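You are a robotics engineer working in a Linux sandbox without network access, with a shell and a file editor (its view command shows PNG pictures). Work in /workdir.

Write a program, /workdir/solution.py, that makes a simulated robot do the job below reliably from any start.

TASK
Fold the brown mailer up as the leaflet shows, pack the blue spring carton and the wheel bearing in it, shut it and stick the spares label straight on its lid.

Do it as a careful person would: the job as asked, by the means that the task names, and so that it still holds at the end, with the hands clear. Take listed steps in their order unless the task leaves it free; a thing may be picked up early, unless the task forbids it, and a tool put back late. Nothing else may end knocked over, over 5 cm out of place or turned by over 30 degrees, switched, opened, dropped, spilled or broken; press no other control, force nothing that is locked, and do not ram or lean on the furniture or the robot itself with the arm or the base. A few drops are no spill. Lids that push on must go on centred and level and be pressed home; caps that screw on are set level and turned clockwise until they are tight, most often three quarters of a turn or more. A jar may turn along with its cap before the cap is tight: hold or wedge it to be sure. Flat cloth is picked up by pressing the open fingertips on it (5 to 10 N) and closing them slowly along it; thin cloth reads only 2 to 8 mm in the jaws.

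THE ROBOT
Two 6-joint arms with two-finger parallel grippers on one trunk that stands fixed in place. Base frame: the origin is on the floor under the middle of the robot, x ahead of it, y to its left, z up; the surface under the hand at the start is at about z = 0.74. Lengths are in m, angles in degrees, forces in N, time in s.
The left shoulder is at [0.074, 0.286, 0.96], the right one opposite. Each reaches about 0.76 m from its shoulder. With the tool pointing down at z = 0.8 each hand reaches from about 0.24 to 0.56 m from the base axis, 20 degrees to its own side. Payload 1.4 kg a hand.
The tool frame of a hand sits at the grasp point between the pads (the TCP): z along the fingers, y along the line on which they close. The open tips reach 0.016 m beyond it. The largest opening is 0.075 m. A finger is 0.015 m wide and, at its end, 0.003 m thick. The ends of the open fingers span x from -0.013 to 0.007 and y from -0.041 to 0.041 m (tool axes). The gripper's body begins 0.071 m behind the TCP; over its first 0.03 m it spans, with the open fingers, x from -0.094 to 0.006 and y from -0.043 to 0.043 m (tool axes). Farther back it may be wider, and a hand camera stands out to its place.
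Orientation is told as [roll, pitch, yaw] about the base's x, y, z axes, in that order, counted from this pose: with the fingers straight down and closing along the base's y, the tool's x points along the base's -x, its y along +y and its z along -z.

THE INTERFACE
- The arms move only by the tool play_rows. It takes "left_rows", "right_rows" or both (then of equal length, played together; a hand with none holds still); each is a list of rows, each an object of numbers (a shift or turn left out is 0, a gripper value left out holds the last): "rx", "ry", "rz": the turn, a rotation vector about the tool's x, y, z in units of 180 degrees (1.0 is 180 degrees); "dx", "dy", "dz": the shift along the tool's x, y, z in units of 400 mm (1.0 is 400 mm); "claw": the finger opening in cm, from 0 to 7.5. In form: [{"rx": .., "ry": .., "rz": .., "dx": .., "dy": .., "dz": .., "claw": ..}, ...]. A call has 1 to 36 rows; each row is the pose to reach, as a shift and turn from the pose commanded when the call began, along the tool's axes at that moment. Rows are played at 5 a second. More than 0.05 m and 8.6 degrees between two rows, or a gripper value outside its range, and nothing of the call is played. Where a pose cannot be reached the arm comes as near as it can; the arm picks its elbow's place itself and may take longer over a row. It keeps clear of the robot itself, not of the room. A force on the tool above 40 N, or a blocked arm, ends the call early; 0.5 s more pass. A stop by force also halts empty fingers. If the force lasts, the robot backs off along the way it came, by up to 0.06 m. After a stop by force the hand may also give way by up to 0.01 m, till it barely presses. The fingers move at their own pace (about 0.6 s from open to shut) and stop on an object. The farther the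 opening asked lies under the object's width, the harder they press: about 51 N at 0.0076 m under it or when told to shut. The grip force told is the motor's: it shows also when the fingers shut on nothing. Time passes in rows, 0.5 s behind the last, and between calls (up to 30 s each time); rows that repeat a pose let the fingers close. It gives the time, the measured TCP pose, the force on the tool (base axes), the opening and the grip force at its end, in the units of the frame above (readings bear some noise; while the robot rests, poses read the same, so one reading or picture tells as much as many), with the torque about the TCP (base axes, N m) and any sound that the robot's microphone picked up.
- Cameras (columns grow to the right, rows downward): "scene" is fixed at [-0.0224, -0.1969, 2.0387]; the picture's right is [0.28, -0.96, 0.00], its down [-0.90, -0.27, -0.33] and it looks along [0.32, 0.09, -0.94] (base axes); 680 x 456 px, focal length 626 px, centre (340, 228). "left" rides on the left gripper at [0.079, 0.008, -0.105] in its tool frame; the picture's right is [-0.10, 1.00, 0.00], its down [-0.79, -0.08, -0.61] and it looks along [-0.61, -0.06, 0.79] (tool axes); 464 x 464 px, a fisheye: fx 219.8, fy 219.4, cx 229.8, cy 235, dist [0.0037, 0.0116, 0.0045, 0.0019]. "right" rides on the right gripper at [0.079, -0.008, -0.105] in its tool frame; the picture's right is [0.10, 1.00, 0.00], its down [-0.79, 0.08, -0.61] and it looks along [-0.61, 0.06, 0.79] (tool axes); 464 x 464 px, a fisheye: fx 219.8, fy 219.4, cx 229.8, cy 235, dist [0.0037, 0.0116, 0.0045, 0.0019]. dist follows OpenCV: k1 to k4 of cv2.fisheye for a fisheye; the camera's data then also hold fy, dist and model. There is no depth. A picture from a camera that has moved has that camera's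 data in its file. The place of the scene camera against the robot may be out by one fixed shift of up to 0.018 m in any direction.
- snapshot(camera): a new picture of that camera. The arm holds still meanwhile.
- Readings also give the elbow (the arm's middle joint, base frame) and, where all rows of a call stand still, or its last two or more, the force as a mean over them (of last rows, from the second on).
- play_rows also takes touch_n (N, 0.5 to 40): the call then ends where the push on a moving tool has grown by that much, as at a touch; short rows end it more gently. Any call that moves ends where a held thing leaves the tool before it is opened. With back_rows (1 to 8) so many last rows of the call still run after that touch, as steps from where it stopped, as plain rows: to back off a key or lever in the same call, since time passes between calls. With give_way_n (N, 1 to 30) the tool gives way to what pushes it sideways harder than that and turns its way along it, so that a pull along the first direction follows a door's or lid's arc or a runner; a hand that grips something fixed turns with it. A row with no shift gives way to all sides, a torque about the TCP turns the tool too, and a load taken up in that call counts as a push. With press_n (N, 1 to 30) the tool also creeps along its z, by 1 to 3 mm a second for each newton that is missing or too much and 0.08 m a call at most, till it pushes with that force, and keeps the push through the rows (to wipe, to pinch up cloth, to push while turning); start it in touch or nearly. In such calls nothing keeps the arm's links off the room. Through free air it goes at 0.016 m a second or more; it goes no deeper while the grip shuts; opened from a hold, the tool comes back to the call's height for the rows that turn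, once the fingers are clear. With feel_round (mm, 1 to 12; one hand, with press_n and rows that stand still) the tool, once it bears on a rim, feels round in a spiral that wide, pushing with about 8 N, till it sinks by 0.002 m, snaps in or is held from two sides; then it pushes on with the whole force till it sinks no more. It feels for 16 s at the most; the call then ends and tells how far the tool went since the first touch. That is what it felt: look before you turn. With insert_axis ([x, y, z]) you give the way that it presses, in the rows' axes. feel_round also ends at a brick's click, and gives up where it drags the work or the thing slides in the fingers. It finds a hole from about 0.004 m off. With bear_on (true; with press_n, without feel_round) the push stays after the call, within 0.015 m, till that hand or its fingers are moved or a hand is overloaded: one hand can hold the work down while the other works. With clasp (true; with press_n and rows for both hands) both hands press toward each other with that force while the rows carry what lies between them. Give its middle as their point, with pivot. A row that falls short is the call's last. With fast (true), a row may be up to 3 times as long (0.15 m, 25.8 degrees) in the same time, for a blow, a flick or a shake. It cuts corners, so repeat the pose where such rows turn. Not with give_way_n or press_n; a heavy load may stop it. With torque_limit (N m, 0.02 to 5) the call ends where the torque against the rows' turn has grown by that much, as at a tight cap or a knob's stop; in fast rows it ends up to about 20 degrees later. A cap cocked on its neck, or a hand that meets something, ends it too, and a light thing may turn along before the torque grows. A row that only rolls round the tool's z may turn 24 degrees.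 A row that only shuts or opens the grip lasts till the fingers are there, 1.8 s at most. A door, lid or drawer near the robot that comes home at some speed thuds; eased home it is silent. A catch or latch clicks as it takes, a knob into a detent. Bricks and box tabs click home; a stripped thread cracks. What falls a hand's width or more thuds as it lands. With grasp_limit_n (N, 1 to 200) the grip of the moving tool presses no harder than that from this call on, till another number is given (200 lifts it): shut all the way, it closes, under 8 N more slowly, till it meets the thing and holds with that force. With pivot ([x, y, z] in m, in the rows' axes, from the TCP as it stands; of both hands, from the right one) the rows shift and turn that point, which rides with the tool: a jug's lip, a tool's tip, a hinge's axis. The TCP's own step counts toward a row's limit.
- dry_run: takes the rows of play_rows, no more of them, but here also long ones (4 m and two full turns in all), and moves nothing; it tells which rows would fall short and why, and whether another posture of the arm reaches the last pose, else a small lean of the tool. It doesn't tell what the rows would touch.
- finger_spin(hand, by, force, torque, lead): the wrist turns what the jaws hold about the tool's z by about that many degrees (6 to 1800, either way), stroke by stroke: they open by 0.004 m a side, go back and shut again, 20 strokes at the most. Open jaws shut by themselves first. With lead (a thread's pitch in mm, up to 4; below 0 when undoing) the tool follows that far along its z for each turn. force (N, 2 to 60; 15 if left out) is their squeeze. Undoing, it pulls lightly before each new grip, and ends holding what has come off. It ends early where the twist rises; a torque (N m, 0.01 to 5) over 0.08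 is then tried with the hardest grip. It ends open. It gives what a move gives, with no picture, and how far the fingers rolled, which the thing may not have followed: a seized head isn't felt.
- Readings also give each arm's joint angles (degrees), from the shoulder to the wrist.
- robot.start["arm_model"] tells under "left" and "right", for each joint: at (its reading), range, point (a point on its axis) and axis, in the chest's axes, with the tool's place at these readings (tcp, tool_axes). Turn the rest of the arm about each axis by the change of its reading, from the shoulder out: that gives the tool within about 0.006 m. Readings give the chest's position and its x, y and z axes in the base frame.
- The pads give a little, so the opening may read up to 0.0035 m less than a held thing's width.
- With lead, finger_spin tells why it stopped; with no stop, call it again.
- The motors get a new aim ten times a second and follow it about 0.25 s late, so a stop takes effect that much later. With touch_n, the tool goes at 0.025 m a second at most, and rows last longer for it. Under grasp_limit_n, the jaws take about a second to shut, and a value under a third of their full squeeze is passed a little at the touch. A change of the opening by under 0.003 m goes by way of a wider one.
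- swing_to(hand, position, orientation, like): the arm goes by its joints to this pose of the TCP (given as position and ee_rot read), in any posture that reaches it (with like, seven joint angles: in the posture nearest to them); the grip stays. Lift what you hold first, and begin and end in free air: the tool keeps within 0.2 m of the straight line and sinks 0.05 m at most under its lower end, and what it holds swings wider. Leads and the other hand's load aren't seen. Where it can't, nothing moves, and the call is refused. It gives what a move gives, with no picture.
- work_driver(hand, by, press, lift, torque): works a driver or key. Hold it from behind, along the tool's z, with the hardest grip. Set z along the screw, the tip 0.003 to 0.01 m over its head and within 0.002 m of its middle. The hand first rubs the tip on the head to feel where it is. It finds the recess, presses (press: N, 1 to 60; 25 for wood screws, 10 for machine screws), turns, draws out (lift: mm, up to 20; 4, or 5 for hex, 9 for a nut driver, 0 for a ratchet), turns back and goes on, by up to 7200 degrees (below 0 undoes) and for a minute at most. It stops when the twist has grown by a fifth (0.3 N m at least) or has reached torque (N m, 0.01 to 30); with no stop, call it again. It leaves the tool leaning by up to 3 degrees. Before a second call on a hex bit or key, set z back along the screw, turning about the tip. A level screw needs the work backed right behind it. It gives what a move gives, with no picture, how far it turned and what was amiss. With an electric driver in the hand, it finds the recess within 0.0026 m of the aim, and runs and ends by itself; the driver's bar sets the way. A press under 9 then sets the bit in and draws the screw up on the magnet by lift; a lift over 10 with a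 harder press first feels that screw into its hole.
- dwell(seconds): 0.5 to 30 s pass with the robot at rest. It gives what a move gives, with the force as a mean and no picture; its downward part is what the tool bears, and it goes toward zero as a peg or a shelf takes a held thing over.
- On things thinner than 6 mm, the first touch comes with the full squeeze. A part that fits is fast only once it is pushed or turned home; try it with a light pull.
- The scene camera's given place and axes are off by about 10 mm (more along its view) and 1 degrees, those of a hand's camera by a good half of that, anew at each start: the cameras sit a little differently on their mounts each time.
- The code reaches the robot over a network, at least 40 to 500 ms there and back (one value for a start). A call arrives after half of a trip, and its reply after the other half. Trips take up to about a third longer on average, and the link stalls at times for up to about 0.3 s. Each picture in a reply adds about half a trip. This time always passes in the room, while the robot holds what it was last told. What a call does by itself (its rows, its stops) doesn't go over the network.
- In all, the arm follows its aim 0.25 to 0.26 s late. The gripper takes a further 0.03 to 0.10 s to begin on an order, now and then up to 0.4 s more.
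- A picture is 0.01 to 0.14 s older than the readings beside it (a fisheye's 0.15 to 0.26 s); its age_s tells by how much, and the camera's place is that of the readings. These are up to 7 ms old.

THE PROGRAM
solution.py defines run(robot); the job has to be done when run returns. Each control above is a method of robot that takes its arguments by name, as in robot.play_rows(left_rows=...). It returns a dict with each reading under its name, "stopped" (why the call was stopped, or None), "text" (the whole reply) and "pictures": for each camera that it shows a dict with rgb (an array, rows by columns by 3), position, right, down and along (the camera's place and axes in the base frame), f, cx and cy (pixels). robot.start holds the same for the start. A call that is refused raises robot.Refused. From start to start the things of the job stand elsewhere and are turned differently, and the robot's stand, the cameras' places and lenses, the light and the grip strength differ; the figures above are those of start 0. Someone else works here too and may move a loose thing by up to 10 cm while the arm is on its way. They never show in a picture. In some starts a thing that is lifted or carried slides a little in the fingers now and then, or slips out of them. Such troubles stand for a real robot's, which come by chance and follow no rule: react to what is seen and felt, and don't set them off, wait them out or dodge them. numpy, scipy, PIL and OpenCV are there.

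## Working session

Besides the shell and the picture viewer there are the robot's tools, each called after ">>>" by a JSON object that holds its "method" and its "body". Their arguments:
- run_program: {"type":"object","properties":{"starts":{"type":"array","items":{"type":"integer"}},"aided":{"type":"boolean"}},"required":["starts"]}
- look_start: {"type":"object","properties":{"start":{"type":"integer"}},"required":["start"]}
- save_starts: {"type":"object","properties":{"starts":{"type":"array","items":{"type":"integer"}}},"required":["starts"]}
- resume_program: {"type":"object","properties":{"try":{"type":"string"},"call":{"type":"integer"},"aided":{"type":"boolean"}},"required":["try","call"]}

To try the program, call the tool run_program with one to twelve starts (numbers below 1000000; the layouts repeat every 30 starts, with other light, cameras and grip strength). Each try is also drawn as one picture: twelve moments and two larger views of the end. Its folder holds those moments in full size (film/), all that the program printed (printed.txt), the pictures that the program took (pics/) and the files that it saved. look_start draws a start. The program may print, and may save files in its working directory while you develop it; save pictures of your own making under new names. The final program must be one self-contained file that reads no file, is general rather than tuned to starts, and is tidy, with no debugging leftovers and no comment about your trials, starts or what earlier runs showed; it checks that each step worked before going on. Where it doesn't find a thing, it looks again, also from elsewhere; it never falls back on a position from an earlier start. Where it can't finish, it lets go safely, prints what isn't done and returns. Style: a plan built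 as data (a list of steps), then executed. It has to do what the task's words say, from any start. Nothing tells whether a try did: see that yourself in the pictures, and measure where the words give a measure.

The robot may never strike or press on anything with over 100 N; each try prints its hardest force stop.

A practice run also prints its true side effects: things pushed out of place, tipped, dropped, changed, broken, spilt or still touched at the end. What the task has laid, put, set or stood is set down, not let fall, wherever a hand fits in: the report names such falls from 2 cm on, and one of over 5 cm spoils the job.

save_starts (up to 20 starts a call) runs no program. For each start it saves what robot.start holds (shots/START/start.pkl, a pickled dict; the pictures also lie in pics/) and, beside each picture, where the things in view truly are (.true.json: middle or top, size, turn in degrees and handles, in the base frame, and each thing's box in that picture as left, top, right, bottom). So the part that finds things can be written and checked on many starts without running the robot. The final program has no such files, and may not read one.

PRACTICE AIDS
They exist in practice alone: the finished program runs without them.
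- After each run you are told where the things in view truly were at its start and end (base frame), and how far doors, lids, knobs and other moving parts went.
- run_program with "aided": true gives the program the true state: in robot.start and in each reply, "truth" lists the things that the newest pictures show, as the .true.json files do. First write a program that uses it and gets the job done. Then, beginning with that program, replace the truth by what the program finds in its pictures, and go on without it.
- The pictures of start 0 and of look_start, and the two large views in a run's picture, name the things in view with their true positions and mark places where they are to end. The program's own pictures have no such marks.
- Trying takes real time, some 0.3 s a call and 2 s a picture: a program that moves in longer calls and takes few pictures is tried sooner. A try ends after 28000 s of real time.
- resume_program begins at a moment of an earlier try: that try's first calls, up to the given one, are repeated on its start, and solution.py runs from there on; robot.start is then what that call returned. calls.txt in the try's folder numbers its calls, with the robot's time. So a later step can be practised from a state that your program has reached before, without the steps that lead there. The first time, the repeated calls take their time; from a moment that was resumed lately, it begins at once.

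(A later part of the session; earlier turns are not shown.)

```bash
cd /workdir; cat src/world.py src/sight.py src/clear.py src/rig.py
```

```text
# --------------------------------------------------- what is known, and how well

STIFFNESS = np.array([80.0, 80.0, 80.0, 10.0, 10.0, 10.0])
OFFSET, SAG, BASE, MOUNT, DRIFT = slice(0, 6), slice(6, 12), slice(12, 18), slice(18, 24), slice(24, 30)
ARM_SPREAD = np.r_[[2.0] * 6, 0.01, 0.05, 0.1, 0.3, 0.4, 0.01, [0.002] * 3, [0.004] * 3,
                   [0.004] * 3, [0.008] * 3, [0.0008] * 3, [0.004] * 3]
ARM_SAG = np.array([0.0, 0.0, 0.0, 0.4, 0.0, 0.0])
PART = {"left": np.arange(0, 30), "right": np.arange(30, 60), "scene": np.arange(60, 66),
        "box": np.arange(66, 72), "folds": np.arange(72, 72 + len(BLANK.names))}


def twist(before, after):
    """The small motion from one frame to another, as shift and turn about the origin."""
    spin = after[:3, :3] @ before[:3, :3].T - np.eye(3)
    w = np.array([spin[2, 1] - spin[1, 2], spin[0, 2] - spin[2, 0], spin[1, 0] - spin[0, 1]]) / 2
    return np.r_[after[:3, 3] - before[:3, 3] - np.cross(w, before[:3, 3]), w]


class World:
    """One Kalman filter over the arms' errors, the cameras' places and the mailer's shape."""

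    def __init__(self, start):
        self.chains = {s: Chain(start, s) for s in SIDES}
        self.mounts = {s: inverse(tool_reading(start, s)) @ View(start["pictures"][s]).pose for s in SIDES}
        self.last_seen = {s: self.chains[s].at.copy() for s in SIDES}
        spread = np.r_[ARM_SPREAD, ARM_SPREAD, [0.012] * 3, [0.02] * 3, [1e-4] * 6, [0.1] * len(BLANK.names)]
        self.x = np.zeros(len(spread))
        self.cov = np.diag(spread ** 2)
        for side in SIDES:
            self.x[PART[side][SAG]] = ARM_SAG

    def box(self, x=None):
        v = (self.x if x is None else x)[PART["box"]]
        return frame(turn(UP, v[5]) @ turn((0, 1, 0), v[4]) @ turn((1, 0, 0), v[3]), v[:3] + TABLE * UP)

    def panels(self, x=None):
        return BLANK.frames(self.box(x), (self.x if x is None else x)[PART["folds"]])

    def supposing(self, box, folds):
        angles = [folds.get(name, angle) for name, angle in zip(BLANK.names, self.x[PART["folds"]])]
        return BLANK.frames(self.box() if box is None else box, angles)

    def fold(self, name):
        return self.x[PART["folds"][BLANK.index[name]]]

    def forget(self, entries, values, spreads):
        self.x[entries] = values
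        self.cov[entries, :] = self.cov[:, entries] = 0.0
        self.cov[entries, entries] = np.square(spreads)

    def put_box(self, x, y, yaw, shift=0.005, spin=2.0):
        self.forget(PART["box"], (x, y, 0, 0, 0, yaw), (shift, shift, 0.0007, 0.3, 0.3, spin))

    def loosen_box(self, shift, spin):
        """Allow for the mailer having slid by about so much."""
        entries = PART["box"][[0, 1, 5]]
        self.cov[entries, entries] += np.square((shift, shift, spin))

    def put_fold(self, name, angle, spread):
        self.forget(PART["folds"][[BLANK.index[name]]], angle, spread)

    def joint_error(self, side, q, v):
        return v[OFFSET] + v[SAG] * self.chains[side].weight_torque(q)

    def nearness(self, side, q):
        return 0.9 * np.exp(-np.square(q - self.last_seen[side]).sum() / (2 * 25.0 ** 2))

    def true_tool(self, side, q, x=None, fresh=False):
        """Where the tool truly is at these joint readings."""
        v = (self.x if x is None else x)[PART[side]]
        drift = v[DRIFT] * (1.0 if fresh else self.nearness(side, q))
        return nudge(v[BASE]) @ self.chains[side].forward(q + self.joint_error(side, q, v)) @ nudge(drift)

    def readings_for(self, side, goal):
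        """Joint readings at which the tool truly is at the goal."""
        chain, v = self.chains[side], self.x[PART[side]]
        goal = inverse(nudge(v[BASE])) @ goal
        q = chain.solve(goal) - v[OFFSET]
        exact = chain.solve(goal @ inverse(nudge(v[DRIFT] * self.nearness(side, q))))
        return exact - self.joint_error(side, exact - self.joint_error(side, q, v), v)

    def mount(self, side, x):
        v = x[PART[side]][MOUNT]
        return frame(None, v[:3]) @ self.mounts[side] @ nudge(np.r_[0, 0, 0, v[3:]])

    def camera(self, shot, x=None):
        x = self.x if x is None else x
        if shot.camera == "scene":
            return shot.given @ nudge(x[PART["scene"]])
        return self.true_tool(shot.camera, shot.joints, x, True) @ self.mount(shot.camera, x)

    def arrive(self, shot):
        """Let the part of an arm's error that belongs to one posture fade with the way since."""
        if shot.camera in SIDES:
            keep, entries = self.nearness(shot.camera, shot.joints), PART[shot.camera][DRIFT]
            self.x[entries] *= keep
            self.cov[entries, :] *= keep
            self.cov[:, entries] *= keep
            self.cov[entries, entries] += (1 - keep ** 2) * ARM_SPREAD[DRIFT] ** 2
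            self.last_seen[shot.camera] = shot.joints

    def twists(self, shot, x):
        """For each panel, how it moves against the camera with each entry of the state."""
        out = np.zeros((len(BLANK.names), 6, len(x)))
        camera, box, panels = self.camera(shot, x), self.box(x), self.panels(x)
        for k in np.r_[PART[shot.camera], PART["box"]]:
            y = x.copy()
            y[k] += 1e-5
            moved = twist(box, self.box(y)) if k in PART["box"] else -twist(camera, self.camera(shot, y))
            out[:, :, k] = moved / 1e-5
        for k in range(1, len(panels)):
            axis = panels[k][:3, :3] @ BLANK.axes[k] * np.radians(1)
            out[BLANK.moved_by[:, k], :, PART["folds"][k]] = np.r_[
                np.cross(carry(panels[k], BLANK.pivots[k]), axis), axis]
        return out

    def posterior(self, jac, weights):
        return np.linalg.solve(np.eye(len(self.x)) + self.cov @ (jac.T * weights) @ jac, self.cov)

    def absorb(self, x, cov):
        self.x, self.cov = x, (cov + cov.T) / 2

    def see_fingertips(self, shot):
        """Fix a hand camera's place on its mount from the open fingertips in its picture."""
        side = shot.camera
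        found, quality, corners = find_tips(shot, self.mount(side, self.x), side)
        if quality < 0.1:
            return False

        def expected(x):
            return shot.pixels(carry(inverse(self.mount(side, x)), corners)).ravel()

        x = self.x.copy()
        for _ in range(3):
            jac = np.zeros((4, len(x)))
            for k in PART[side][MOUNT]:
                jac[:, k] = (expected(x + 1e-5 * np.eye(len(x))[k]) - expected(x)) / 1e-5
            weights = np.full(4, 0.3 ** -2)
            cov = self.posterior(jac, weights)
            x = self.x + cov @ (jac.T * weights) @ (found.ravel() - expected(x) + jac @ (x - self.x))
        self.absorb(x, cov)
        return True


# ------------------------------------------------- following the mailer's edges

class Shot(View):
    """A picture, with what the edge search needs of it."""

    def __init__(self, data, camera, world):
        super().__init__(data)
        self.camera, self.given = camera, self.pose
        if camera in SIDES:
            self.joints = world.chains[camera].solve(self.given @ inverse(world.mounts[camera]))
        smooth = cv2.GaussianBlur(self.rgb.astype("f4"), (0, 0), 0.7)
        self.light, self.blue = smooth.mean(-1), smooth[..., 2].copy()
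        self.warmth = np.log((smooth[..., 0] + 6) / (smooth[..., 2] + 6))

    def inside(self, pixels, margin=6):
        height, width = self.light.shape
        ok = (pixels > margin).all(-1) & (pixels < np.array([width, height]) - margin).all(-1)
        return ok & (np.linalg.norm(pixels - self.centre, axis=-1) < 228 if self.dist is not None else True)


class Edges:
    """The edges of the mailer that a picture should show, for one guess of the state."""

    def __init__(self, world, shot, x):
        panels, camera = world.panels(x), world.camera(shot, x)
        eye, owners = camera[:3, 3], panels[BLANK.owner]
        axes = owners[:, :3, :3]
        local_eye = np.einsum("nji,nj->ni", axes, eye - owners[:, :3, 3])
        cut_seen = ((local_eye - BLANK.points) * BLANK.normals).sum(1) > 0
        level = np.where((local_eye[:, 2] > CARD / 2) != cut_seen, CARD, 0.0)
        points = np.einsum("nij,nj->ni", axes, BLANK.points + level[:, None] * UP) + owners[:, :3, 3]
        ways = np.einsum("nij,nj->ni", axes, np.cross(UP, BLANK.normals))
        into = np.einsum("nij,nj->ni", axes, -0.002 * BLANK.normals + (CARD / 2 - level[:, None]) * UP)
        to_camera = inverse(camera)
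        pixels = shot.pixels(carry(to_camera, points))
        slopes = np.stack([(shot.pixels(carry(to_camera, points + 1e-5 * e)) - pixels) / 1e-5 for e in np.eye(3)], -1)
        along = np.einsum("nij,nj->ni", slopes, ways)
        across = np.c_[along[:, 1], -along[:, 0]] / (np.linalg.norm(along, axis=1, keepdims=True) + 1e-9)
        across *= -np.sign((across * np.einsum("nij,nj->ni", slopes, into)).sum(1))[:, None]

        def behind(offset):
            return BLANK.hits(panels, eye, shot.rays(pixels + offset * across) @ camera[:3, :3].T)

        distance = np.linalg.norm(points - eye, axis=1)
        (own, own_depth), (near, near_depth), (far, _) = behind(-1.2), behind(1.5), behind(5.0)
        keep = shot.inside(pixels) & (carry(to_camera, points)[:, 2] > 0) & (np.linalg.norm(along, axis=1) > 120)
        keep &= (own == BLANK.owner) & (near != BLANK.owner) & (near_depth > distance - 0.002)
        keep &= (near < 0) & (far < 0)
        self.index, self.owner = np.flatnonzero(keep), BLANK.owner[keep]
        self.pixels, self.across, self.open = pixels[keep], across[keep], near[keep] < 0
        pull = np.einsum("ni,nij->nj", across, slopes)[keep]
        self.wrench = np.c_[pull, np.cross(points[keep], pull)]

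    def jacobian(self, twists):
        return np.einsum("ni,nij->nj", self.wrench, twists[self.owner])

    def search(self, shot, reach):
        """How far across each edge the picture has it (pixels), and whether it was found."""
        ticks = np.arange(-np.ceil(reach.max()) - 3, np.ceil(reach.max()) + 3.01, 0.5)
        at = self.pixels[:, None] + self.across[:, None] * ticks[:, None]
        blue, warmth, light = sample(shot.blue, at), sample(shot.warmth, at), sample(shot.light, at)
        step = blue[:, 8:-4] - blue[:, 4:-8]
        ticks = ticks[6:-6]
        score = step * (warmth[:, :-12] - warmth[:, 12:] > 0.15) * (light[:, 12:] > light[:, :-12])
        score *= (light[:, :-12] > 0.2 * light[:, 12:]) * (np.abs(ticks) <= reach[:, None])
        best = np.clip((score * np.exp(-0.5 * (ticks / reach[:, None]) ** 2)).argmax(1), 1, len(ticks) - 2)
        rows = np.arange(len(best))
        before, peak, after = (step[rows, best + k] for k in (-1, 0, 1))
        found = (score[rows, best] > 10) & (peak >= np.maximum(before, after) - 1)
        return ticks[best] + 0.5 * np.clip(0.5 * (before - after) / (before - 2 * peak + after - 1e-6), -1, 1), found


def follow_edges(world, shot, x=None):
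    """Fit the state to a picture; gives the state, its covariance, the edges and which of them fit."""
    x = world.x.copy() if x is None else x.copy()
    twists, limit = world.twists(shot, x), 30.0
    for _ in range(7):
        edges = Edges(world, shot, x)
        if len(edges.owner) < 8:
            return world.x, world.cov, edges, np.zeros(len(edges.owner), bool)
        jac = edges.jacobian(twists)
        doubt = np.sqrt(np.maximum(np.einsum("ni,ni->n", jac @ world.cov, jac), 0))
        reach = np.clip(2.5 * doubt + 2, 2.5, limit)
        offsets, found = edges.search(shot, reach)
        target, change = offsets + jac @ (x - world.x), x - world.x
        for scale in (1.0, 0.5, 0.25, 0.15, 0.15):
            weights = found / (1 + ((target - jac @ change) / np.maximum(0.7, scale * reach)) ** 2) / 1.5 ** 2
            cov = world.posterior(jac, weights)
            change = cov @ (jac.T * weights) @ target
        x, limit = world.x + change, max(3.0, min(limit, reach.max()) * 0.6)
    edges.miss = target - jac @ change
    return x, cov, edges, found & (np.abs(edges.miss) < 1.2)


# ------------------------------------------------------------ room for the arms

def hand_balls():
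    """Balls that fill a shut hand (x, y, z, radius), and the finger that each rides on (or 0)."""
    balls = []
    for finger in (-1, 1):
        for z in (14, 6, -4, -16, -30, -44, -57):
            radius = 1.5 + 0.125 * (16 - z)
            for x in np.linspace(6 - radius, radius - 2 - 0.77 * (16 - z), 2 if z > -10 else 3):
                balls.append((x, finger * radius, z, radius, finger))
        balls.append((-84, finger * 10, -64, 10, finger))
    balls += [(x, y, -80, 12, 0) for x in (-82, -56, -31, -6) for y in (-45, -15, 15, 45)]
    balls += [(-44, 0, -115, 31, 0), (-44, 0, -142, 31, 0), (-44, 0, -168, 38, 0)]
    balls += [(15, 0, -130, 8, 0), (40, 0, -123, 8, 0), (62, 0, -117, 8, 0), (86, 0, -112, 22, 0)]
    balls = np.array(balls, float)
    return balls[:, :3] / 1000, balls[:, 3] / 1000, balls[:, 4]


HAND_CENTRES, HAND_RADII, HAND_FINGER = hand_balls()
ARM_RADII = np.array([0.036, 0.036, 0.042, 0.036, 0.036, 0.042, 0.048, 0.055])
IS_FINGER = np.r_[HAND_FINGER != 0, np.zeros(len(ARM_RADII), bool)]


def arm_balls(chain, q, tool, gap):
    """Centres and radii of the balls that fill a hand and its forearm."""
    links = chain.links(q)
    elbow, knuckle = carry(links[2], chain.points[2]), carry(links[3], chain.points[3])
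    wrist = carry(tool, chain.wrist)
    outward = np.cross(links[3][:3, :3] @ chain.axes[3] * chain.senses[3], wrist - knuckle) / chain.lengths[2]
    arm = [wrist - 0.05 * outward, (wrist + knuckle) / 2 - 0.04 * outward, *np.linspace(knuckle, elbow, 6)]
    hand = carry(tool, HAND_CENTRES + np.outer(HAND_FINGER, (0, gap / 2, 0)))
    return np.vstack([hand, arm]), np.r_[HAND_RADII, ARM_RADII]


class Block:
    """A box-shaped thing in the room."""

    def __init__(self, name, pose, size):
        self.name, self.pose, self.size = name, pose, np.asarray(size, float)

    def distance(self, points):
        out = np.abs((points - self.pose[:3, 3]) @ self.pose[:3, :3]) - self.size / 2
        return np.linalg.norm(np.maximum(out, 0), axis=-1) + np.minimum(out.max(-1), 0)


def trunk_distance(points):
    return np.minimum(BEAM.distance(points), points[:, 0] - 0.09)


BEAM = Block("beam", frame(None, (0.0, 0.0, 0.565)), (0.316, 1.6, 0.6))


# ---------------------------------------------------------- moving the hands

class Spot:
    """Where a hand is to be, what it pushes with there, how far it is open, and how the mailer then is."""

    def __init__(self, pose, point=(0, 0, TIP), force=(0, 0, 0), claw=None, box=None, folds=None, touch=()):
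        self.pose, self.point, self.force = pose, np.asarray(point, float), np.asarray(force, float)
        self.claw, self.box, self.folds, self.touch = claw, box, folds or {}, touch


def other(side):
    return SIDES[1 - SIDES.index(side)]


class Rig:
    """The two arms and the cameras, commanded in true places."""

    def __init__(self, robot):
        self.robot, self.reply = robot, robot.start
        self.world = World(robot.start)
        self.aim = {s: self.joints(s) for s in SIDES}
        self.things, self.clicks = {}, 0
        self.holder = self.held_box = None

    def joints(self, side):
        return self.world.chains[side].solve(tool_reading(self.reply, side))

    def tool(self, side):
        return self.world.true_tool(side, self.joints(side))

    def gap(self, side):
        return self.reply[side + "_finger_gap"]

    def command(self, side, spot, q=None):
        """Joint aims that put the hand on the spot, leaning into the spot's force."""
        q = self.world.readings_for(side, spot.pose) if q is None else q
        wrench = np.r_[spot.force, np.cross(spot.pose[:3, :3] @ spot.point, spot.force)]
        return q + np.degrees(self.world.chains[side].jacobian(q)[1].T @ wrench / STIFFNESS)

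    def balls(self, side, q=None, gap=None):
        q = self.joints(side) if q is None else q
        return arm_balls(self.world.chains[side], q, self.world.true_tool(side, q), self.gap(side) if gap is None else gap)

    def room(self, balls, mate, panels, touch=None):
        """The least distance from an arm to anything else, and to what.

        At work (touch names the panels that the fingers may meet) the table and the fingers need less of it.
        """
        centres, radii = balls
        card, table = BLANK.distances(panels, centres) - radii, centres[:, 2] - radii - TABLE
        if touch is not None:
            lying = panels[:, 2, 2] > 0.995
            card += 0.012 * (lying[:, None] | IS_FINGER)
            card[np.outer(lying | [name in touch for name in BLANK.names], IS_FINGER)] = 1.0
            table = table[~IS_FINGER] + 0.012
        gaps = dict(zip(BLANK.names, card.min(1)), table=table.min(), trunk=(trunk_distance(centres) - radii)[:-4].min())
        gaps.update({b.name: (b.distance(centres) - radii).min() for b in self.things.values()})
        if mate is not None:
            gaps["other arm"] = (cdist(centres, mate[0]) - radii[:, None] - mate[1]).min() - 0.022
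        return min((gap, name) for name, gap in gaps.items())

    def reach(self, side, spot):
        """How well the joints allow a spot, a degree counting as 2 mm, and what limits it."""
        chain, q = self.world.chains[side], self.world.readings_for(side, spot.pose)
        aim = self.command(side, spot, q) if spot.force.any() else q
        slack = np.minimum(chain.slack(q), chain.slack(aim)) - (0, 0, 12, 0, 10, 0)
        stretch = min(chain.spare(q), chain.spare(aim)) - 0.007
        return min((slack.min() * 0.002, f"joint {slack.argmin() + 1}"), (stretch, "full stretch")), q, aim

    def margin(self, side, spots, mate=None, least=-1.0):
        """How well a hand can work at these spots (m of room), and what limits it; gives up below least."""
        worst, gap, chain, postures = (1.0, ""), 0.03, self.world.chains[side], []
        for spot in spots:
            limit, q, aim = self.reach(side, spot)
            worst = min(worst, limit)
            postures.append((q, aim))
            if worst[0] < least:
                return worst
        for spot, (q, aim) in zip(spots, postures):
            gap = gap if spot.claw is None else spot.claw
            panels = self.world.supposing(spot.box, spot.folds)
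            worst = min(worst, self.room(self.balls(side, q, gap), mate, panels, spot.touch))
            if spot.force.any():
                centres, radii = self.balls(side, aim, gap)
                worst = min(worst, ((trunk_distance(centres) - radii)[:-4].min(), "trunk"),
                            ((0.115 - apart(chain.forward(q), chain.forward(aim))[0]) / 2, "softness"))
            if worst[0] < least:
                break
        return worst

    def rows(self, side, aims, step, swing, by_joints=False):
        """Rows through joint aims (each with its opening), at most step (m) and swing (degrees) apart."""
        chain, q, out = self.world.chains[side], self.aim[side], []
        for goal, claw in aims:
            goal = np.clip(goal, chain.limits[:, 0] + 1, chain.limits[:, 1] - 1)
            pose, end = chain.forward(q), chain.forward(goal)
            count = max(1, int(np.ceil(max(np.divide(apart(pose, end), (step, swing))))))
            while True:
                shares = np.arange(1, count + 1) / count
                poses = [chain.forward(q + s * (goal - q)) if by_joints else blend(pose, end, s) for s in shares]
                if all(d < min(0.049, 1.2 * step) and a < 8.4 for d, a in map(apart, [pose] + poses, poses)):
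                    break
                count += 1
            out += [(p, claw) for p in poses]
            q = goal
        return out

    def play(self, paths, rest=1, **options):
        """Play rows for one hand or both; tells whether all of them were reached."""
        count = max(map(len, paths.values())) + rest
        paths = {s: rows + rows[-1:] * (count - len(rows)) for s, rows in paths.items()}
        for first in range(0, count, 36):
            call = {}
            for side, rows in paths.items():
                call[side + "_rows"] = []
                for pose, claw in rows[first:first + 36]:
                    change = inverse(self.world.chains[side].forward(self.aim[side])) @ pose
                    values = (*change[:3, 3] / 0.4, *rotvec(change[:3, :3]) / np.pi)
                    row = dict(zip(("dx", "dy", "dz", "rx", "ry", "rz"), map(float, values)))
                    call[side + "_rows"].append(row if claw is None else {**row, "claw": float(claw) * 100})
            aims = {s: self.world.chains[s].solve(rows[first:first + 36][-1][0]) for s, rows in paths.items()}
            if not self.heed(self.robot.play_rows(**call, **options), aims):
                return False
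        return True

    def heed(self, reply, aims):
        """Take in a reply. A stop makes both hands forget their aims, so the one that stood still gets its own back."""
        still = {s: q for s, q in self.aim.items() if s not in aims}
        short = [s for s in SIDES if reply["stopped"] or any(k.startswith(s + " hand out of reach") for k in reply)]
        self.reply, self.clicks = reply, self.clicks + reply.get("heard", "").count("click")
        self.aim.update({**aims, **{s: self.joints(s) for s in short}})
        if reply["stopped"] and len(still) == 1 and self.holder and self.holder.side in still:
            self.play({s: self.rows(s, [(q, None)], 0.02, 5) for s, q in still.items()}, 0)
        return not short

    def dwell(self, seconds):
        self.heed(self.robot.dwell(seconds=seconds), {})

    def path(self, side, spots, step=0.03, swing=7.0):
        return self.rows(side, [(self.command(side, s), s.claw) for s in spots], step, swing)

    def move(self, side, spots, step=0.03, swing=7.0, rest=1, **options):
        return self.play({side: self.path(side, spots, step, swing)}, rest, **options)

    def route(self, side, goal, gap):
        """Joint postures that lead a hand through free air to the goal, or None."""
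        chain, start = self.world.chains[side], self.joints(side)
        mate, panels = self.balls(other(side)), self.world.panels()

        def room(q):
            return self.room(self.balls(side, q, gap), mate, panels)[0]

        ends = [(chain.forward(q), room(q)) for q in (start, goal)]

        def free(a, b):
            for share in np.linspace(0, 1, int(np.abs(b - a).max() / 3) + 2)[1:]:
                q = a + share * (b - a)
                need = min(0.03, *(r - 0.002 + 0.25 * apart(pose, chain.forward(q))[0] for pose, r in ends))
                if room(q) < need:
                    return False
            return True

        def lifted(q, lift, draw):
            pose = chain.forward(q)
            q = chain.solve(frame(None, lift * UP - draw * pose[:3, 2]) @ pose)
            return np.clip(q, chain.limits[:, 0] + 4, chain.limits[:, 1] - 4)

        if free(start, goal):
            return [goal]
        ways = [(lift, draw) for lift in (0.0, 0.04, 0.09, 0.16, 0.24) for draw in (0.0, 0.05, 0.11)]
        outs = [q for q in (lifted(start, *w) for w in ways) if free(start, q)]
        ins = [q for q in (lifted(goal, *w) for w in ways) if free(q, goal)]
        home = chain.solve(parking(side))
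        for via in ([], [lifted((start + home) / 2, 0.1, 0)], [home]):
            for legs in sorted(([a, *via, b] for a in outs for b in ins),
                               key=lambda legs: np.abs(np.diff([start, *legs, goal], axis=0)).sum())[:60]:
                if all(map(free, legs, legs[1:])):
                    return legs + [goal]
        return None

    def travel(self, side, spot, rest=2, **options):
        """Take a hand to a spot through free air."""
        gap = max(self.gap(side), spot.claw or 0)
        legs = self.route(side, self.command(side, spot), gap)
        if legs is None:
            return False
        return self.play({side: self.rows(side, [(q, spot.claw) for q in legs], 0.04, 8.0, True)}, rest, **options)

    def shoot(self, camera):
        shot = Shot(self.robot.snapshot(camera=camera)["pictures"][camera], camera, self.world)
        self.world.arrive(shot)
        return shot


def parking(side):
    sign = 1 if side == "left" else -1
    return frame(attitude(40 * sign, -15, 0), (0.33, 0.5 * sign, 0.96))
```

```bash
cd /workdir; cat src/spots.py src/moves.py
```

```text
# ------------------------------------------------------ where the fingers go

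Stance = namedtuple("Stance", "side name flip pitch along lag", defaults=[0.0])
Stick = namedtuple("Stick", "toward follow lean camera out up")
SIGN = {"left": -1, "right": 1}
LENGTH = {"front wall": 59.0, "tuck flap": 54.0, "left inner wall": 57.8, "right inner wall": 57.8}
SCOOP_LEAN, SCOOP_GAP, DEEP, UPRIGHT = 52.0, 30.0, 30.0, 88.0
LOWEST = 90 - SCOOP_LEAN
SKIN = np.array([(x, finger * (3 + 0.25 * s), 16 - s) for s in range(0, 76, 2) for finger in (-1, 0, 1)
                 for x in np.linspace(6, -2 - 0.77 * s, 5)]) / 1000
ITEMS = {"carton": (0.085, 0.045, 0.019), "bearing": (0.047, 0.047, 0.017)}
LABEL = (0.06, 0.09)


def settled(angle):
    """Where a crease comes to rest after it was bent this far."""
    return 0.565 * (angle - 9)


def raised(pose, millimetres):
    return frame(None, millimetres / 1000 * UP) @ pose


def assuming(spots, folds):
    for spot in spots:
        spot.folds = {**folds, **spot.folds}
    return spots


class Site:
    """Spots at a crease that lies on the table: u outward from it and z up, in mm.

    The stance tells which finger is the outer one, how the hand is pitched and where along the crease it works.
    """

    def __init__(self, box, stance):
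        k = BLANK.index[stance.name]
        self.box, self.stance = box, stance
        across = stance.flip * BLANK.runs[k]
        self.frame = box @ frame(np.c_[np.cross(across, UP), across, UP], BLANK.pivots[k] * (1, 1, 0))

    def spot(self, u, z, lean=0.0, finger=0, gap=0.0, push=(0, 0), claw=None, folds=None, touch=None):
        """The middle of the fingertips, or the outer (1) or inner (-1) one, at u and z."""
        flip, pitch, along = self.stance[2:5]
        axes = turn((1, 0, 0), -flip * lean) @ attitude(pitch=pitch)
        point = np.array([0.004, flip * finger * gap / 2000, TIP])
        pose = self.frame @ frame(axes, np.array([along, flip * u, z]) / 1000 - axes @ point)
        return Spot(pose, point, self.frame[:3, :3] @ (0, flip * push[0], push[1]),
                    None if claw is None else claw / 1000, self.box, folds, touch or (self.stance.name,))

    def on(self, angle, radius=DEEP, press=0.0, claw=None, folds=None):
        """The fingers along the flap as it stands at this angle."""
        cos, sin = cos_sin(angle)
        return self.spot(radius * cos, 1.5 + radius * sin, 90 - angle, push=(0, -press), claw=claw,
                         folds={self.stance.name: angle} if folds is None else folds)

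    def prising(self, height, roll, gap, press=0.0, claw=None):
        return self.spot(LENGTH[self.stance.name] - 68, 3 + height, -roll, -1, gap, (0, -press), claw)

    def scooping(self, inside, height, push=0.0):
        return self.spot(LENGTH[self.stance.name] - inside, height, SCOOP_LEAN, 1, SCOOP_GAP, (-push, 0), SCOOP_GAP)

    def pick_up_path(self):
        return [self.prising(0, -3.5, 74, 21, 74), self.prising(0, 17, 60, 20, 60), self.scooping(-14, 4),
                self.scooping(14, 4), self.on(70, 45, 4, 3)]

    def bend_path(self, first, last):
        return [self.on(first, 72, claw=SCOOP_GAP)] + [self.on(a, press=4, claw=3) for a in steps(first, last, 35)]


def handle(box, stance, wall=UPRIGHT, push=(0, 0), lag=None, lid=0.0, back=0.0, claw=None, flap=None):
    """The tuck flap between the fingers, with the back wall at this angle and the hand lag degrees further round."""
    lag = stance.lag if lag is None else lag
    flap = lag if flap is None else flap
    links = ((59.2, wall), (109.3, wall + lid), (DEEP, wall + lid + flap), (back, wall + lid + lag))
    u, z = sum(length * np.array(cos_sin(angle)) for length, angle in links)
    return Site(box, stance._replace(name="back wall")).spot(
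        u, 1.5 + z, 90 - wall - lid - lag, push=push, claw=claw,
        folds={"back wall": wall, "lid": lid, "tuck flap": flap}, touch=("tuck flap",))


def holding(box, stance, press=0.0, wall=UPRIGHT):
    """A hand that has the mailer by its front wall, by its tuck flap or by a finished side wall."""
    if stance.name == "front wall":
        return Site(box, stance).on(wall, press=press)
    if stance.name == "tuck flap":
        return handle(box, stance, wall, (0, -press))
    return astride(box, stance, 0, press)


def side_panels(side):
    return [f"{side} {n}" for n in ("outer wall", "wall top", "inner wall", "front ear", "back ear")]


def astride(box, stance, back=0.0, press=0.0, claw=None):
    """The fingers on both sides of a finished side wall, or drawn back from there."""
    spot = Site(box, stance).spot(-3.4, DEEP, push=(0, -press), claw=claw, touch=side_panels(stance.name.split()[0]))
    spot.pose = spot.pose @ frame(None, (0, 0, -back / 1000))
    return spot


def floor_finger(box, yaw, pitch, along, height, press=0.0):
    """The shut fingers over the middle of the floor, pointing down and toward the lid."""
    axes, point = attitude(90 + yaw, pitch), np.array([0.004, 0, TIP])
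    pose = box @ frame(axes, np.array([along, -6 - 0.6 * max(height - 16, 0), height]) / 1000 - axes @ point)
    return Spot(pose, point, -press * UP, 0.0, box, None, ("floor",))


def sweeping(world, box, name, stick, angle, off=0.0, push=0.0, folds=None):
    """The shut fingers against the outside of an ear or a wing that stands at this angle."""
    sign, k = SIGN[name.split()[0]], BLANK.index[name]
    toward, camera = stick.toward - stick.follow * max(angle, 0), stick.camera
    if sign < 0:
        toward, camera = 180 - toward, 180 - camera
    cos, sin = cos_sin(toward)
    axes = box[:3, :3] @ turn((-sin, cos, 0), stick.lean) @ attitude(camera + 180)
    folds = {**(folds or {}), name: angle}
    panel = world.supposing(box, folds)[k]
    pose = frame(axes, carry(panel, (sign * stick.out / 1000, stick.up / 1000, 0)) - axes @ (0.002, 0, TIP))
    skin = carry(inverse(panel) @ pose, SKIN)
    depth = skin[BLANK.panel_at(skin) == k, 2].max(initial=0.0) + off / 1000
    return Spot(frame(None, -depth * panel[:3, 2]) @ pose, force=push * panel[:3, 2], claw=0, box=box, folds=folds,
                touch=(name,))


STICKS = {"front ear": [Stick(-35, 0, 28, -80, 127, -85)],
          "back ear": [Stick(-8, 0.45, 53, -95, 127, 85)],
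          "lid wing": [Stick(t, f, lean, camera, 120, 180) for lean in (55, 68, 42) for t, f in ((0, 0.45), (-20, 0.3))
                       for camera in (-95, -60)]}


def tipped(box, side, angle):
    """The mailer stood up on the crease of one side."""
    return box @ about((0, SIGN[side], 0), (SIGN[side] * 0.0933, 0, CARD / 2), angle)


class Roll:
    """The spots of one hand that stands a side wall up and rolls it over the ears."""

    def __init__(self, box, side, pitch=-34):
        self.site = Site(box, Stance(side, f"{side} outer wall", -SIGN[side], pitch, 0))
        self.names = side_panels(side)

    def spot(self, u, z, lean, finger, gap, folds, push=(0, 0), claw=None):
        return self.site.spot(u, z, lean, finger, gap, push, gap if claw is None else claw,
                              dict(zip(self.names, folds)), self.names)

    def under(self, angle, flap, radius=104.0, push=1.2):
        cos, sin = cos_sin(angle)
        return self.spot(radius * cos + 4 * sin, radius * sin - 4 * cos, np.interp(angle, (40, 88), (38, 45)), 0, 0,
                         (max(flap, angle + 5), 0, 0), (-push * sin, push * cos))

    def opening(self):
        return [self.spot(9, 96, 45, 0, 0, (88, 0, 0), (-1.2, 0))] + [
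            self.spot(3, 94, 45, -1, gap, (90, 0, 0), (-1.5, 0)) for gap in (12, 24, 36, 48, 60)]

    def over(self):
        return [self.spot(-12, 94, 45, -1, 60, (90, 10, 10), (-3, -1)),
                self.spot(-26, 88, 45, -1, 60, (90, 20, 20), (-3, -2)),
                self.spot(2.5, 35, 45, 1, 60, (90, 35, 35), (-2, -3))]

    def down(self):
        return [self.spot(2.5, z, lean, 1, gap, (90, fold, fold), (-1, -3))
                for lean, gap, z, fold in ((30, 52, 32, 48), (15, 46, 28, 62), (0, 40, 23, 72))]

    def shutting(self):
        return [self.spot(2, 21, 0, 1, gap, (90, 90, 90), (0, -1)) for gap in (34, 27, 21)] + [
            self.spot(2, 21, 0, 1, 9, (90, 90, 90), claw=0)]

    def seating(self, claw):
        return self.spot(-3.4, 16, 0, 0, 0, (90, 90, 90), (0, -5 if claw == 0 else 0), claw)

    def leaving(self):
        spots = [self.spot(u, z, lean, 0, 34, (90, 90, 90)) for u, z, lean in ((-3, 18, 0), (-3, 50, 7), (-6, 82, 22))]
        for spot, forward in zip(spots, (0, 0.012, 0.012)):
            spot.pose = frame(None, -forward * self.site.box[:3, 1]) @ spot.pose
        return spots

    def topping(self, height, press=0.0):
        """The side of the shut fingers across the top of the wall."""
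        return self.spot(-21, 60 + height, 52, 0, 0, (90, 90, 90), (0, -press))

    def outline(self):
        return [self.under(10, 20, 145, 0), self.under(45, 20), self.opening()[-1], self.over()[-1], *self.down()[1:]]


def grip_on(name, yaw, pitch):
    axes = attitude(yaw, pitch)
    return frame(axes, (0.0035 - ITEMS[name][2] / 2) * UP - axes @ (0.004, 0, TIP) + axes[:, 0] * (1, 1, 0) * 0.004)


class Tab(Site):
    """Spots at the free end of the label: u outward from that end and z over the label, in mm."""

    def __init__(self, label, stance):
        self.box, self.stance = None, stance
        across = np.array([0.0, -stance.flip, 0.0])
        self.frame = label @ frame(np.c_[np.cross(across, UP), across, UP], (0, -LABEL[1] / 2, 0))


# ------------------------------------------------------------- working the card

class Fail(Exception):
    """A step can't be done."""


class Hands(Rig):
    """The moves that the steps of the job are made of."""

    def choose(self, options, judge, enough=0.025, least=0.002):
        """The first option with room enough, else the one with the most; None if none has any."""
        best, self.chosen = None, (least, "none")
        for option in options:
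            room = judge(option, self.chosen[0])
            if room[0] > self.chosen[0]:
                best, self.chosen = option, room
            if room[0] >= enough:
                break
        return best

    @staticmethod
    def worst(least, *tests):
        """The least room of several tests, taken in turn till one falls below least."""
        out = (1.0, "")
        for test in tests:
            out = min(out, test())
            if out[0] < least:
                break
        return out

    def balls_at(self, side, spot, gap=0.003):
        return self.balls(side, self.world.readings_for(side, spot.pose), gap)

    def fits(self, boxes, folds=None):
        """The least distance of the mailer, at these places, from the other things."""
        rims = np.vstack([BLANK.rim(self.world.supposing(box, folds or {}))[::2] for box in boxes])
        return min([(trunk_distance(rims).min(), "trunk")] + [(b.distance(rims).min(), b.name) for b in self.things.values()])

    def site(self, stance):
        return Site(self.world.box(), stance)

    def stances(self, name, pitches, alongs=(0,), sides=SIDES):
        return [Stance(s, name, f, p, a) for p, a, s, f in product(pitches, alongs, sides, (1, -1))]

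    def look(self, camera):
        """Take a picture and fit the mailer and the arm to it."""
        shot = self.shoot(camera)
        x, cov, edges, fit = follow_edges(self.world, shot)
        self.fitted = fit.sum(), len(fit)
        if fit.sum() > 25:
            self.world.absorb(x, cov)
        return shot

    def expect(self, folds, spread):
        for name, angle in folds.items():
            self.world.put_fold(name, angle, spread)

    def go(self, side, spot, rest=2):
        if not self.travel(side, spot, rest):
            raise Fail(f"the {side} hand can't get to its place")

    def park(self, side):
        if apart(self.tool(side), parking(side))[0] > 0.05:
            self.go(side, Spot(parking(side)), 0)

    def shifted(self, side, up=0.0, back=0.0, claw=None):
        """The hand's present pose, raised and drawn back along its fingers (mm)."""
        tool = self.tool(side)
        return Spot(frame(None, (up * UP - back * tool[:3, 2]) / 1000) @ tool, claw=None if claw is None else claw / 1000)

    def insist(self, side, spots, *args, **options):
        """A move through which the card may spring from between the fingers, which stops a call."""
        for spot in spots:
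            self.move(side, [spot], *args, **options) or self.move(side, [spot], *args, **options)

    def holds_card(self, side):
        return 0.001 < self.gap(side) < 0.005

    def holds_wall(self, side):
        return 0.005 < self.gap(side) < 0.014

    def prise(self, stance, roll):
        """Pinch a flat flap's edge against a finger pressed on its crease, and tilt it up a little."""
        side = stance.side
        self.go(side, self.site(stance).prising(14, -3.5, 74, claw=74))
        self.look(side)
        site = self.site(stance)
        if self.move(side, [site.prising(0, -3.5, 74), site.prising(0, -3.5, 74, 21)], 0.006, 2.5):
            self.move(side, [site.prising(0, -3.5, 70, 21, 0)], rest=4, grasp_limit_n=16)
            for angle in (8, roll):
                if self.gap(side) > 0.04:
                    self.move(side, [site.prising(0, angle, self.gap(side) * 1000, 22.5 - 0.19 * angle)], 0.012, 5, 0)
        self.move(side, [self.shifted(side, 3, 0, 74), self.shifted(side, 3, 12), self.shifted(side, 10, 30)], 0.015, 4)
        self.world.loosen_box(0.004, 1.5)
        self.expect({stance.name: max(5.0, self.world.fold(stance.name))}, 4)

    def scoop(self, stance):
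        """Slide the lower finger under a prised flap's edge, shut, and turn the flap up."""
        side = stance.side
        self.go(side, self.site(stance).scooping(-14, 14))
        self.look(side)
        self.move(side, [self.site(stance).scooping(-8, 4.5)], 0.004, 2.5)
        self.look(side)
        site, radius = self.site(stance), LENGTH[stance.name] - 11
        self.move(side, [site.scooping(8, 4, 1), site.scooping(14, 4.5, 1)], 0.004, 2.5)
        self.move(side, [site.spot(radius * 0.83, radius * 0.6, SCOOP_LEAN, claw=0)], rest=4, grasp_limit_n=200)
        if self.holds_card(side):
            self.move(side, [site.on(a, radius, 4) for a in steps(LOWEST, 72, 10)], 0.015)
            self.expect({stance.name: 30}, 8)
        self.move(side, [site.on(42, radius, 1), site.on(42, radius, claw=36), site.on(42, 75)], 0.015)
        self.world.loosen_box(0.008, 2.5)

    def grasp(self, stance):
        """Take a raised flap deep between the fingers."""
        side = stance.side
        angle = max(LOWEST, self.world.fold(stance.name))
        self.go(side, self.site(stance).on(angle, 74, claw=SCOOP_GAP, folds={}))
        self.look(side)
        site, angle = self.site(stance), max(LOWEST, self.world.fold(stance.name))
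        self.move(side, [site.on(angle, 70, folds={}), site.on(angle, folds={})], 0.012)
        self.move(side, [site.on(angle, claw=0)], rest=4, grasp_limit_n=200)
        if not self.holds_card(side):
            raise Fail(f"the {side} hand missed the {stance.name}")
        self.holder, self.held_box = stance, site.box
        return site, angle

    def bend(self, site, first, last, press=4.0):
        return self.move(site.stance.side, [site.on(a, press=press) for a in steps(first, last, 10)], 0.015, rest=2)

    def release(self, site, angle):
        self.move(site.stance.side, [site.on(angle, DEEP + 2, claw=36), site.on(angle, 76)], 0.012)
        self.holder = None

    def handle_now(self, stance, back=0.0, claw=None):
        """The spot that takes the tuck flap where it stands, on the raised lid."""
        wall, lid, flap = map(self.world.fold, ("back wall", "lid", "tuck flap"))
        return handle(self.world.box(), stance, wall, lag=max(flap, 105 - wall - lid), lid=lid, back=back, claw=claw, flap=flap)

    def take_handle(self, stance):
        """Take the tuck flap on the raised lid and hold the back wall upright by it."""
        side = stance.side
        self.go(side, self.handle_now(stance, 55, 50))
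        self.look(side)
        self.move(side, [self.handle_now(stance, 45), self.handle_now(stance)], 0.012)
        self.move(side, [self.handle_now(stance, claw=0)], rest=4, grasp_limit_n=200)
        if not self.holds_card(side):
            raise Fail(f"the {side} hand missed the tuck flap")
        self.holder, self.held_box = stance, self.world.box()
        first = self.handle_now(stance)
        first.force = -6 * UP
        self.move(side, [first], rest=1)
        self.world.loosen_box(0.006, 1.5)
        self.expect({"back wall": UPRIGHT, "lid": 0, "tuck flap": stance.lag}, 3)
        self.steady()

    def take_wall(self, stance):
        """Take the mailer by a finished side wall."""
        side = stance.side
        self.go(side, astride(self.world.box(), stance, 58, claw=40))
        self.look(side)
        box = self.world.box()
        self.move(side, [astride(box, stance, 50), astride(box, stance)], 0.012)
        self.move(side, [astride(box, stance, claw=0)], rest=7, grasp_limit_n=20)
        if not self.holds_wall(side):
            raise Fail(f"the {side} hand missed the side wall")
        self.holder, self.held_box = stance, box
        self.world.loosen_box(0.002, 1)

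    def steady(self):
        """Press the held mailer down, see where it has come to lie, and bring its wall upright there."""
        self.hold_down()
        self.look("scene")
        slid = carry(inverse(self.held_box), self.world.box()[:3, 3])[1]
        if abs(slid) > 0.002 and self.holder.name == "tuck flap":
            self.held_box = self.held_box @ frame(None, (0, slid, 0))
            self.hold_down()

    def hold_down(self, press=6.0, wall=UPRIGHT):
        self.move(self.holder.side, [holding(self.held_box, self.holder, press, wall)], 0.012, 5, 2)

    def let_go(self):
        side, stance = self.holder.side, self.holder
        self.hold_down(0)
        if stance.name == "front wall":
            self.release(Site(self.held_box, stance), UPRIGHT)
        elif stance.name != "tuck flap":
            self.move(side, [astride(self.held_box, stance, 2, claw=36), astride(self.held_box, stance, 58)], 0.012)
        else:
            self.move(side, [handle(self.held_box, stance, claw=56, back=3), handle(self.held_box, stance, back=55)], 0.012)
            self.expect({"back wall": 84, "lid": 2, "tuck flap": stance.lag - 4}, 5)
        self.holder = None
        self.world.loosen_box(0.002, 1)

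    def shift_box(self, goal):
        """The holding hand slides the mailer to another place."""
        motion = goal @ inverse(self.world.box())
        if np.greater(apart(goal, self.world.box()), (0.008, 3)).any():
            start, self.held_box = self.held_box, motion @ self.held_box
            way = [raised(blend(start, self.held_box, s), 2) for s in np.linspace(0, 1, 5)]
            self.move(self.holder.side, [holding(b, self.holder) for b in way + [self.held_box]], 0.015, 5)
            self.world.put_box(*goal[:2, 3], heading(goal), 0.007, 3)

    def sweep_path(self, box, name, stick, last, folds=None):
        return [sweeping(self.world, box, name, stick, a, 26 * (a == 0), folds=folds) for a in steps(0, last, 42)]

    def sweep(self, side, name, stick, last, push):
        """Push an ear or a wing round with the shut fingers, far enough for it to stay square."""
        def spot(angle, off=0.0, force=0.0):
            return sweeping(self.world, self.world.box(), name, stick, angle, off, force)

        self.go(side, spot(self.world.fold(name), 26))
        self.look(side)
        first = self.world.fold(name)
        self.move(side, [spot(first, 16), spot(first, 2)], 0.012)
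        self.move(side, [spot(a, 0, push) for a in steps(first, 120, 12)], 0.012, 5, 0)
        self.move(side, [spot(a, 0, push) for a in steps(120, last, 12)[1:]], 0.012, 5, 12)
        self.move(side, [spot(a) for a in steps(last, 80, 14)] + [spot(80, 8)], 0.02, rest=0)
        self.move(side, [self.shifted(side, 30, 25)], 0.02)
        self.expect({name: settled(last)}, 5)

    def take(self, name, grip):
        """Lift a loose thing with the left hand; grip is the hand's pose in the thing's frame."""
        thing, width = self.things.pop(name), ITEMS[name][1]
        self.go("left", Spot(raised(thing.pose, 50) @ grip, claw=0.074))
        self.move("left", [Spot(thing.pose @ grip)], 0.008, rest=2)
        self.move("left", [Spot(thing.pose @ grip, claw=0)], rest=5, grasp_limit_n=25)
        self.move("left", [self.shifted("left", 60)], 0.02)
        return abs(self.gap("left") - width) < 0.006

    def put(self, name, grip, pose, height=50):
        self.go("left", Spot(raised(pose, height) @ grip))
        self.move("left", [Spot(pose @ grip, force=(0, 0, -2))], 0.006, rest=2)
        self.move("left", [Spot(pose @ grip, claw=ITEMS[name][1] + 0.01)], rest=2)
        self.move("left", [self.shifted("left", height)], 0.015)
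        self.things[name] = Block(name, pose, ITEMS[name])
```

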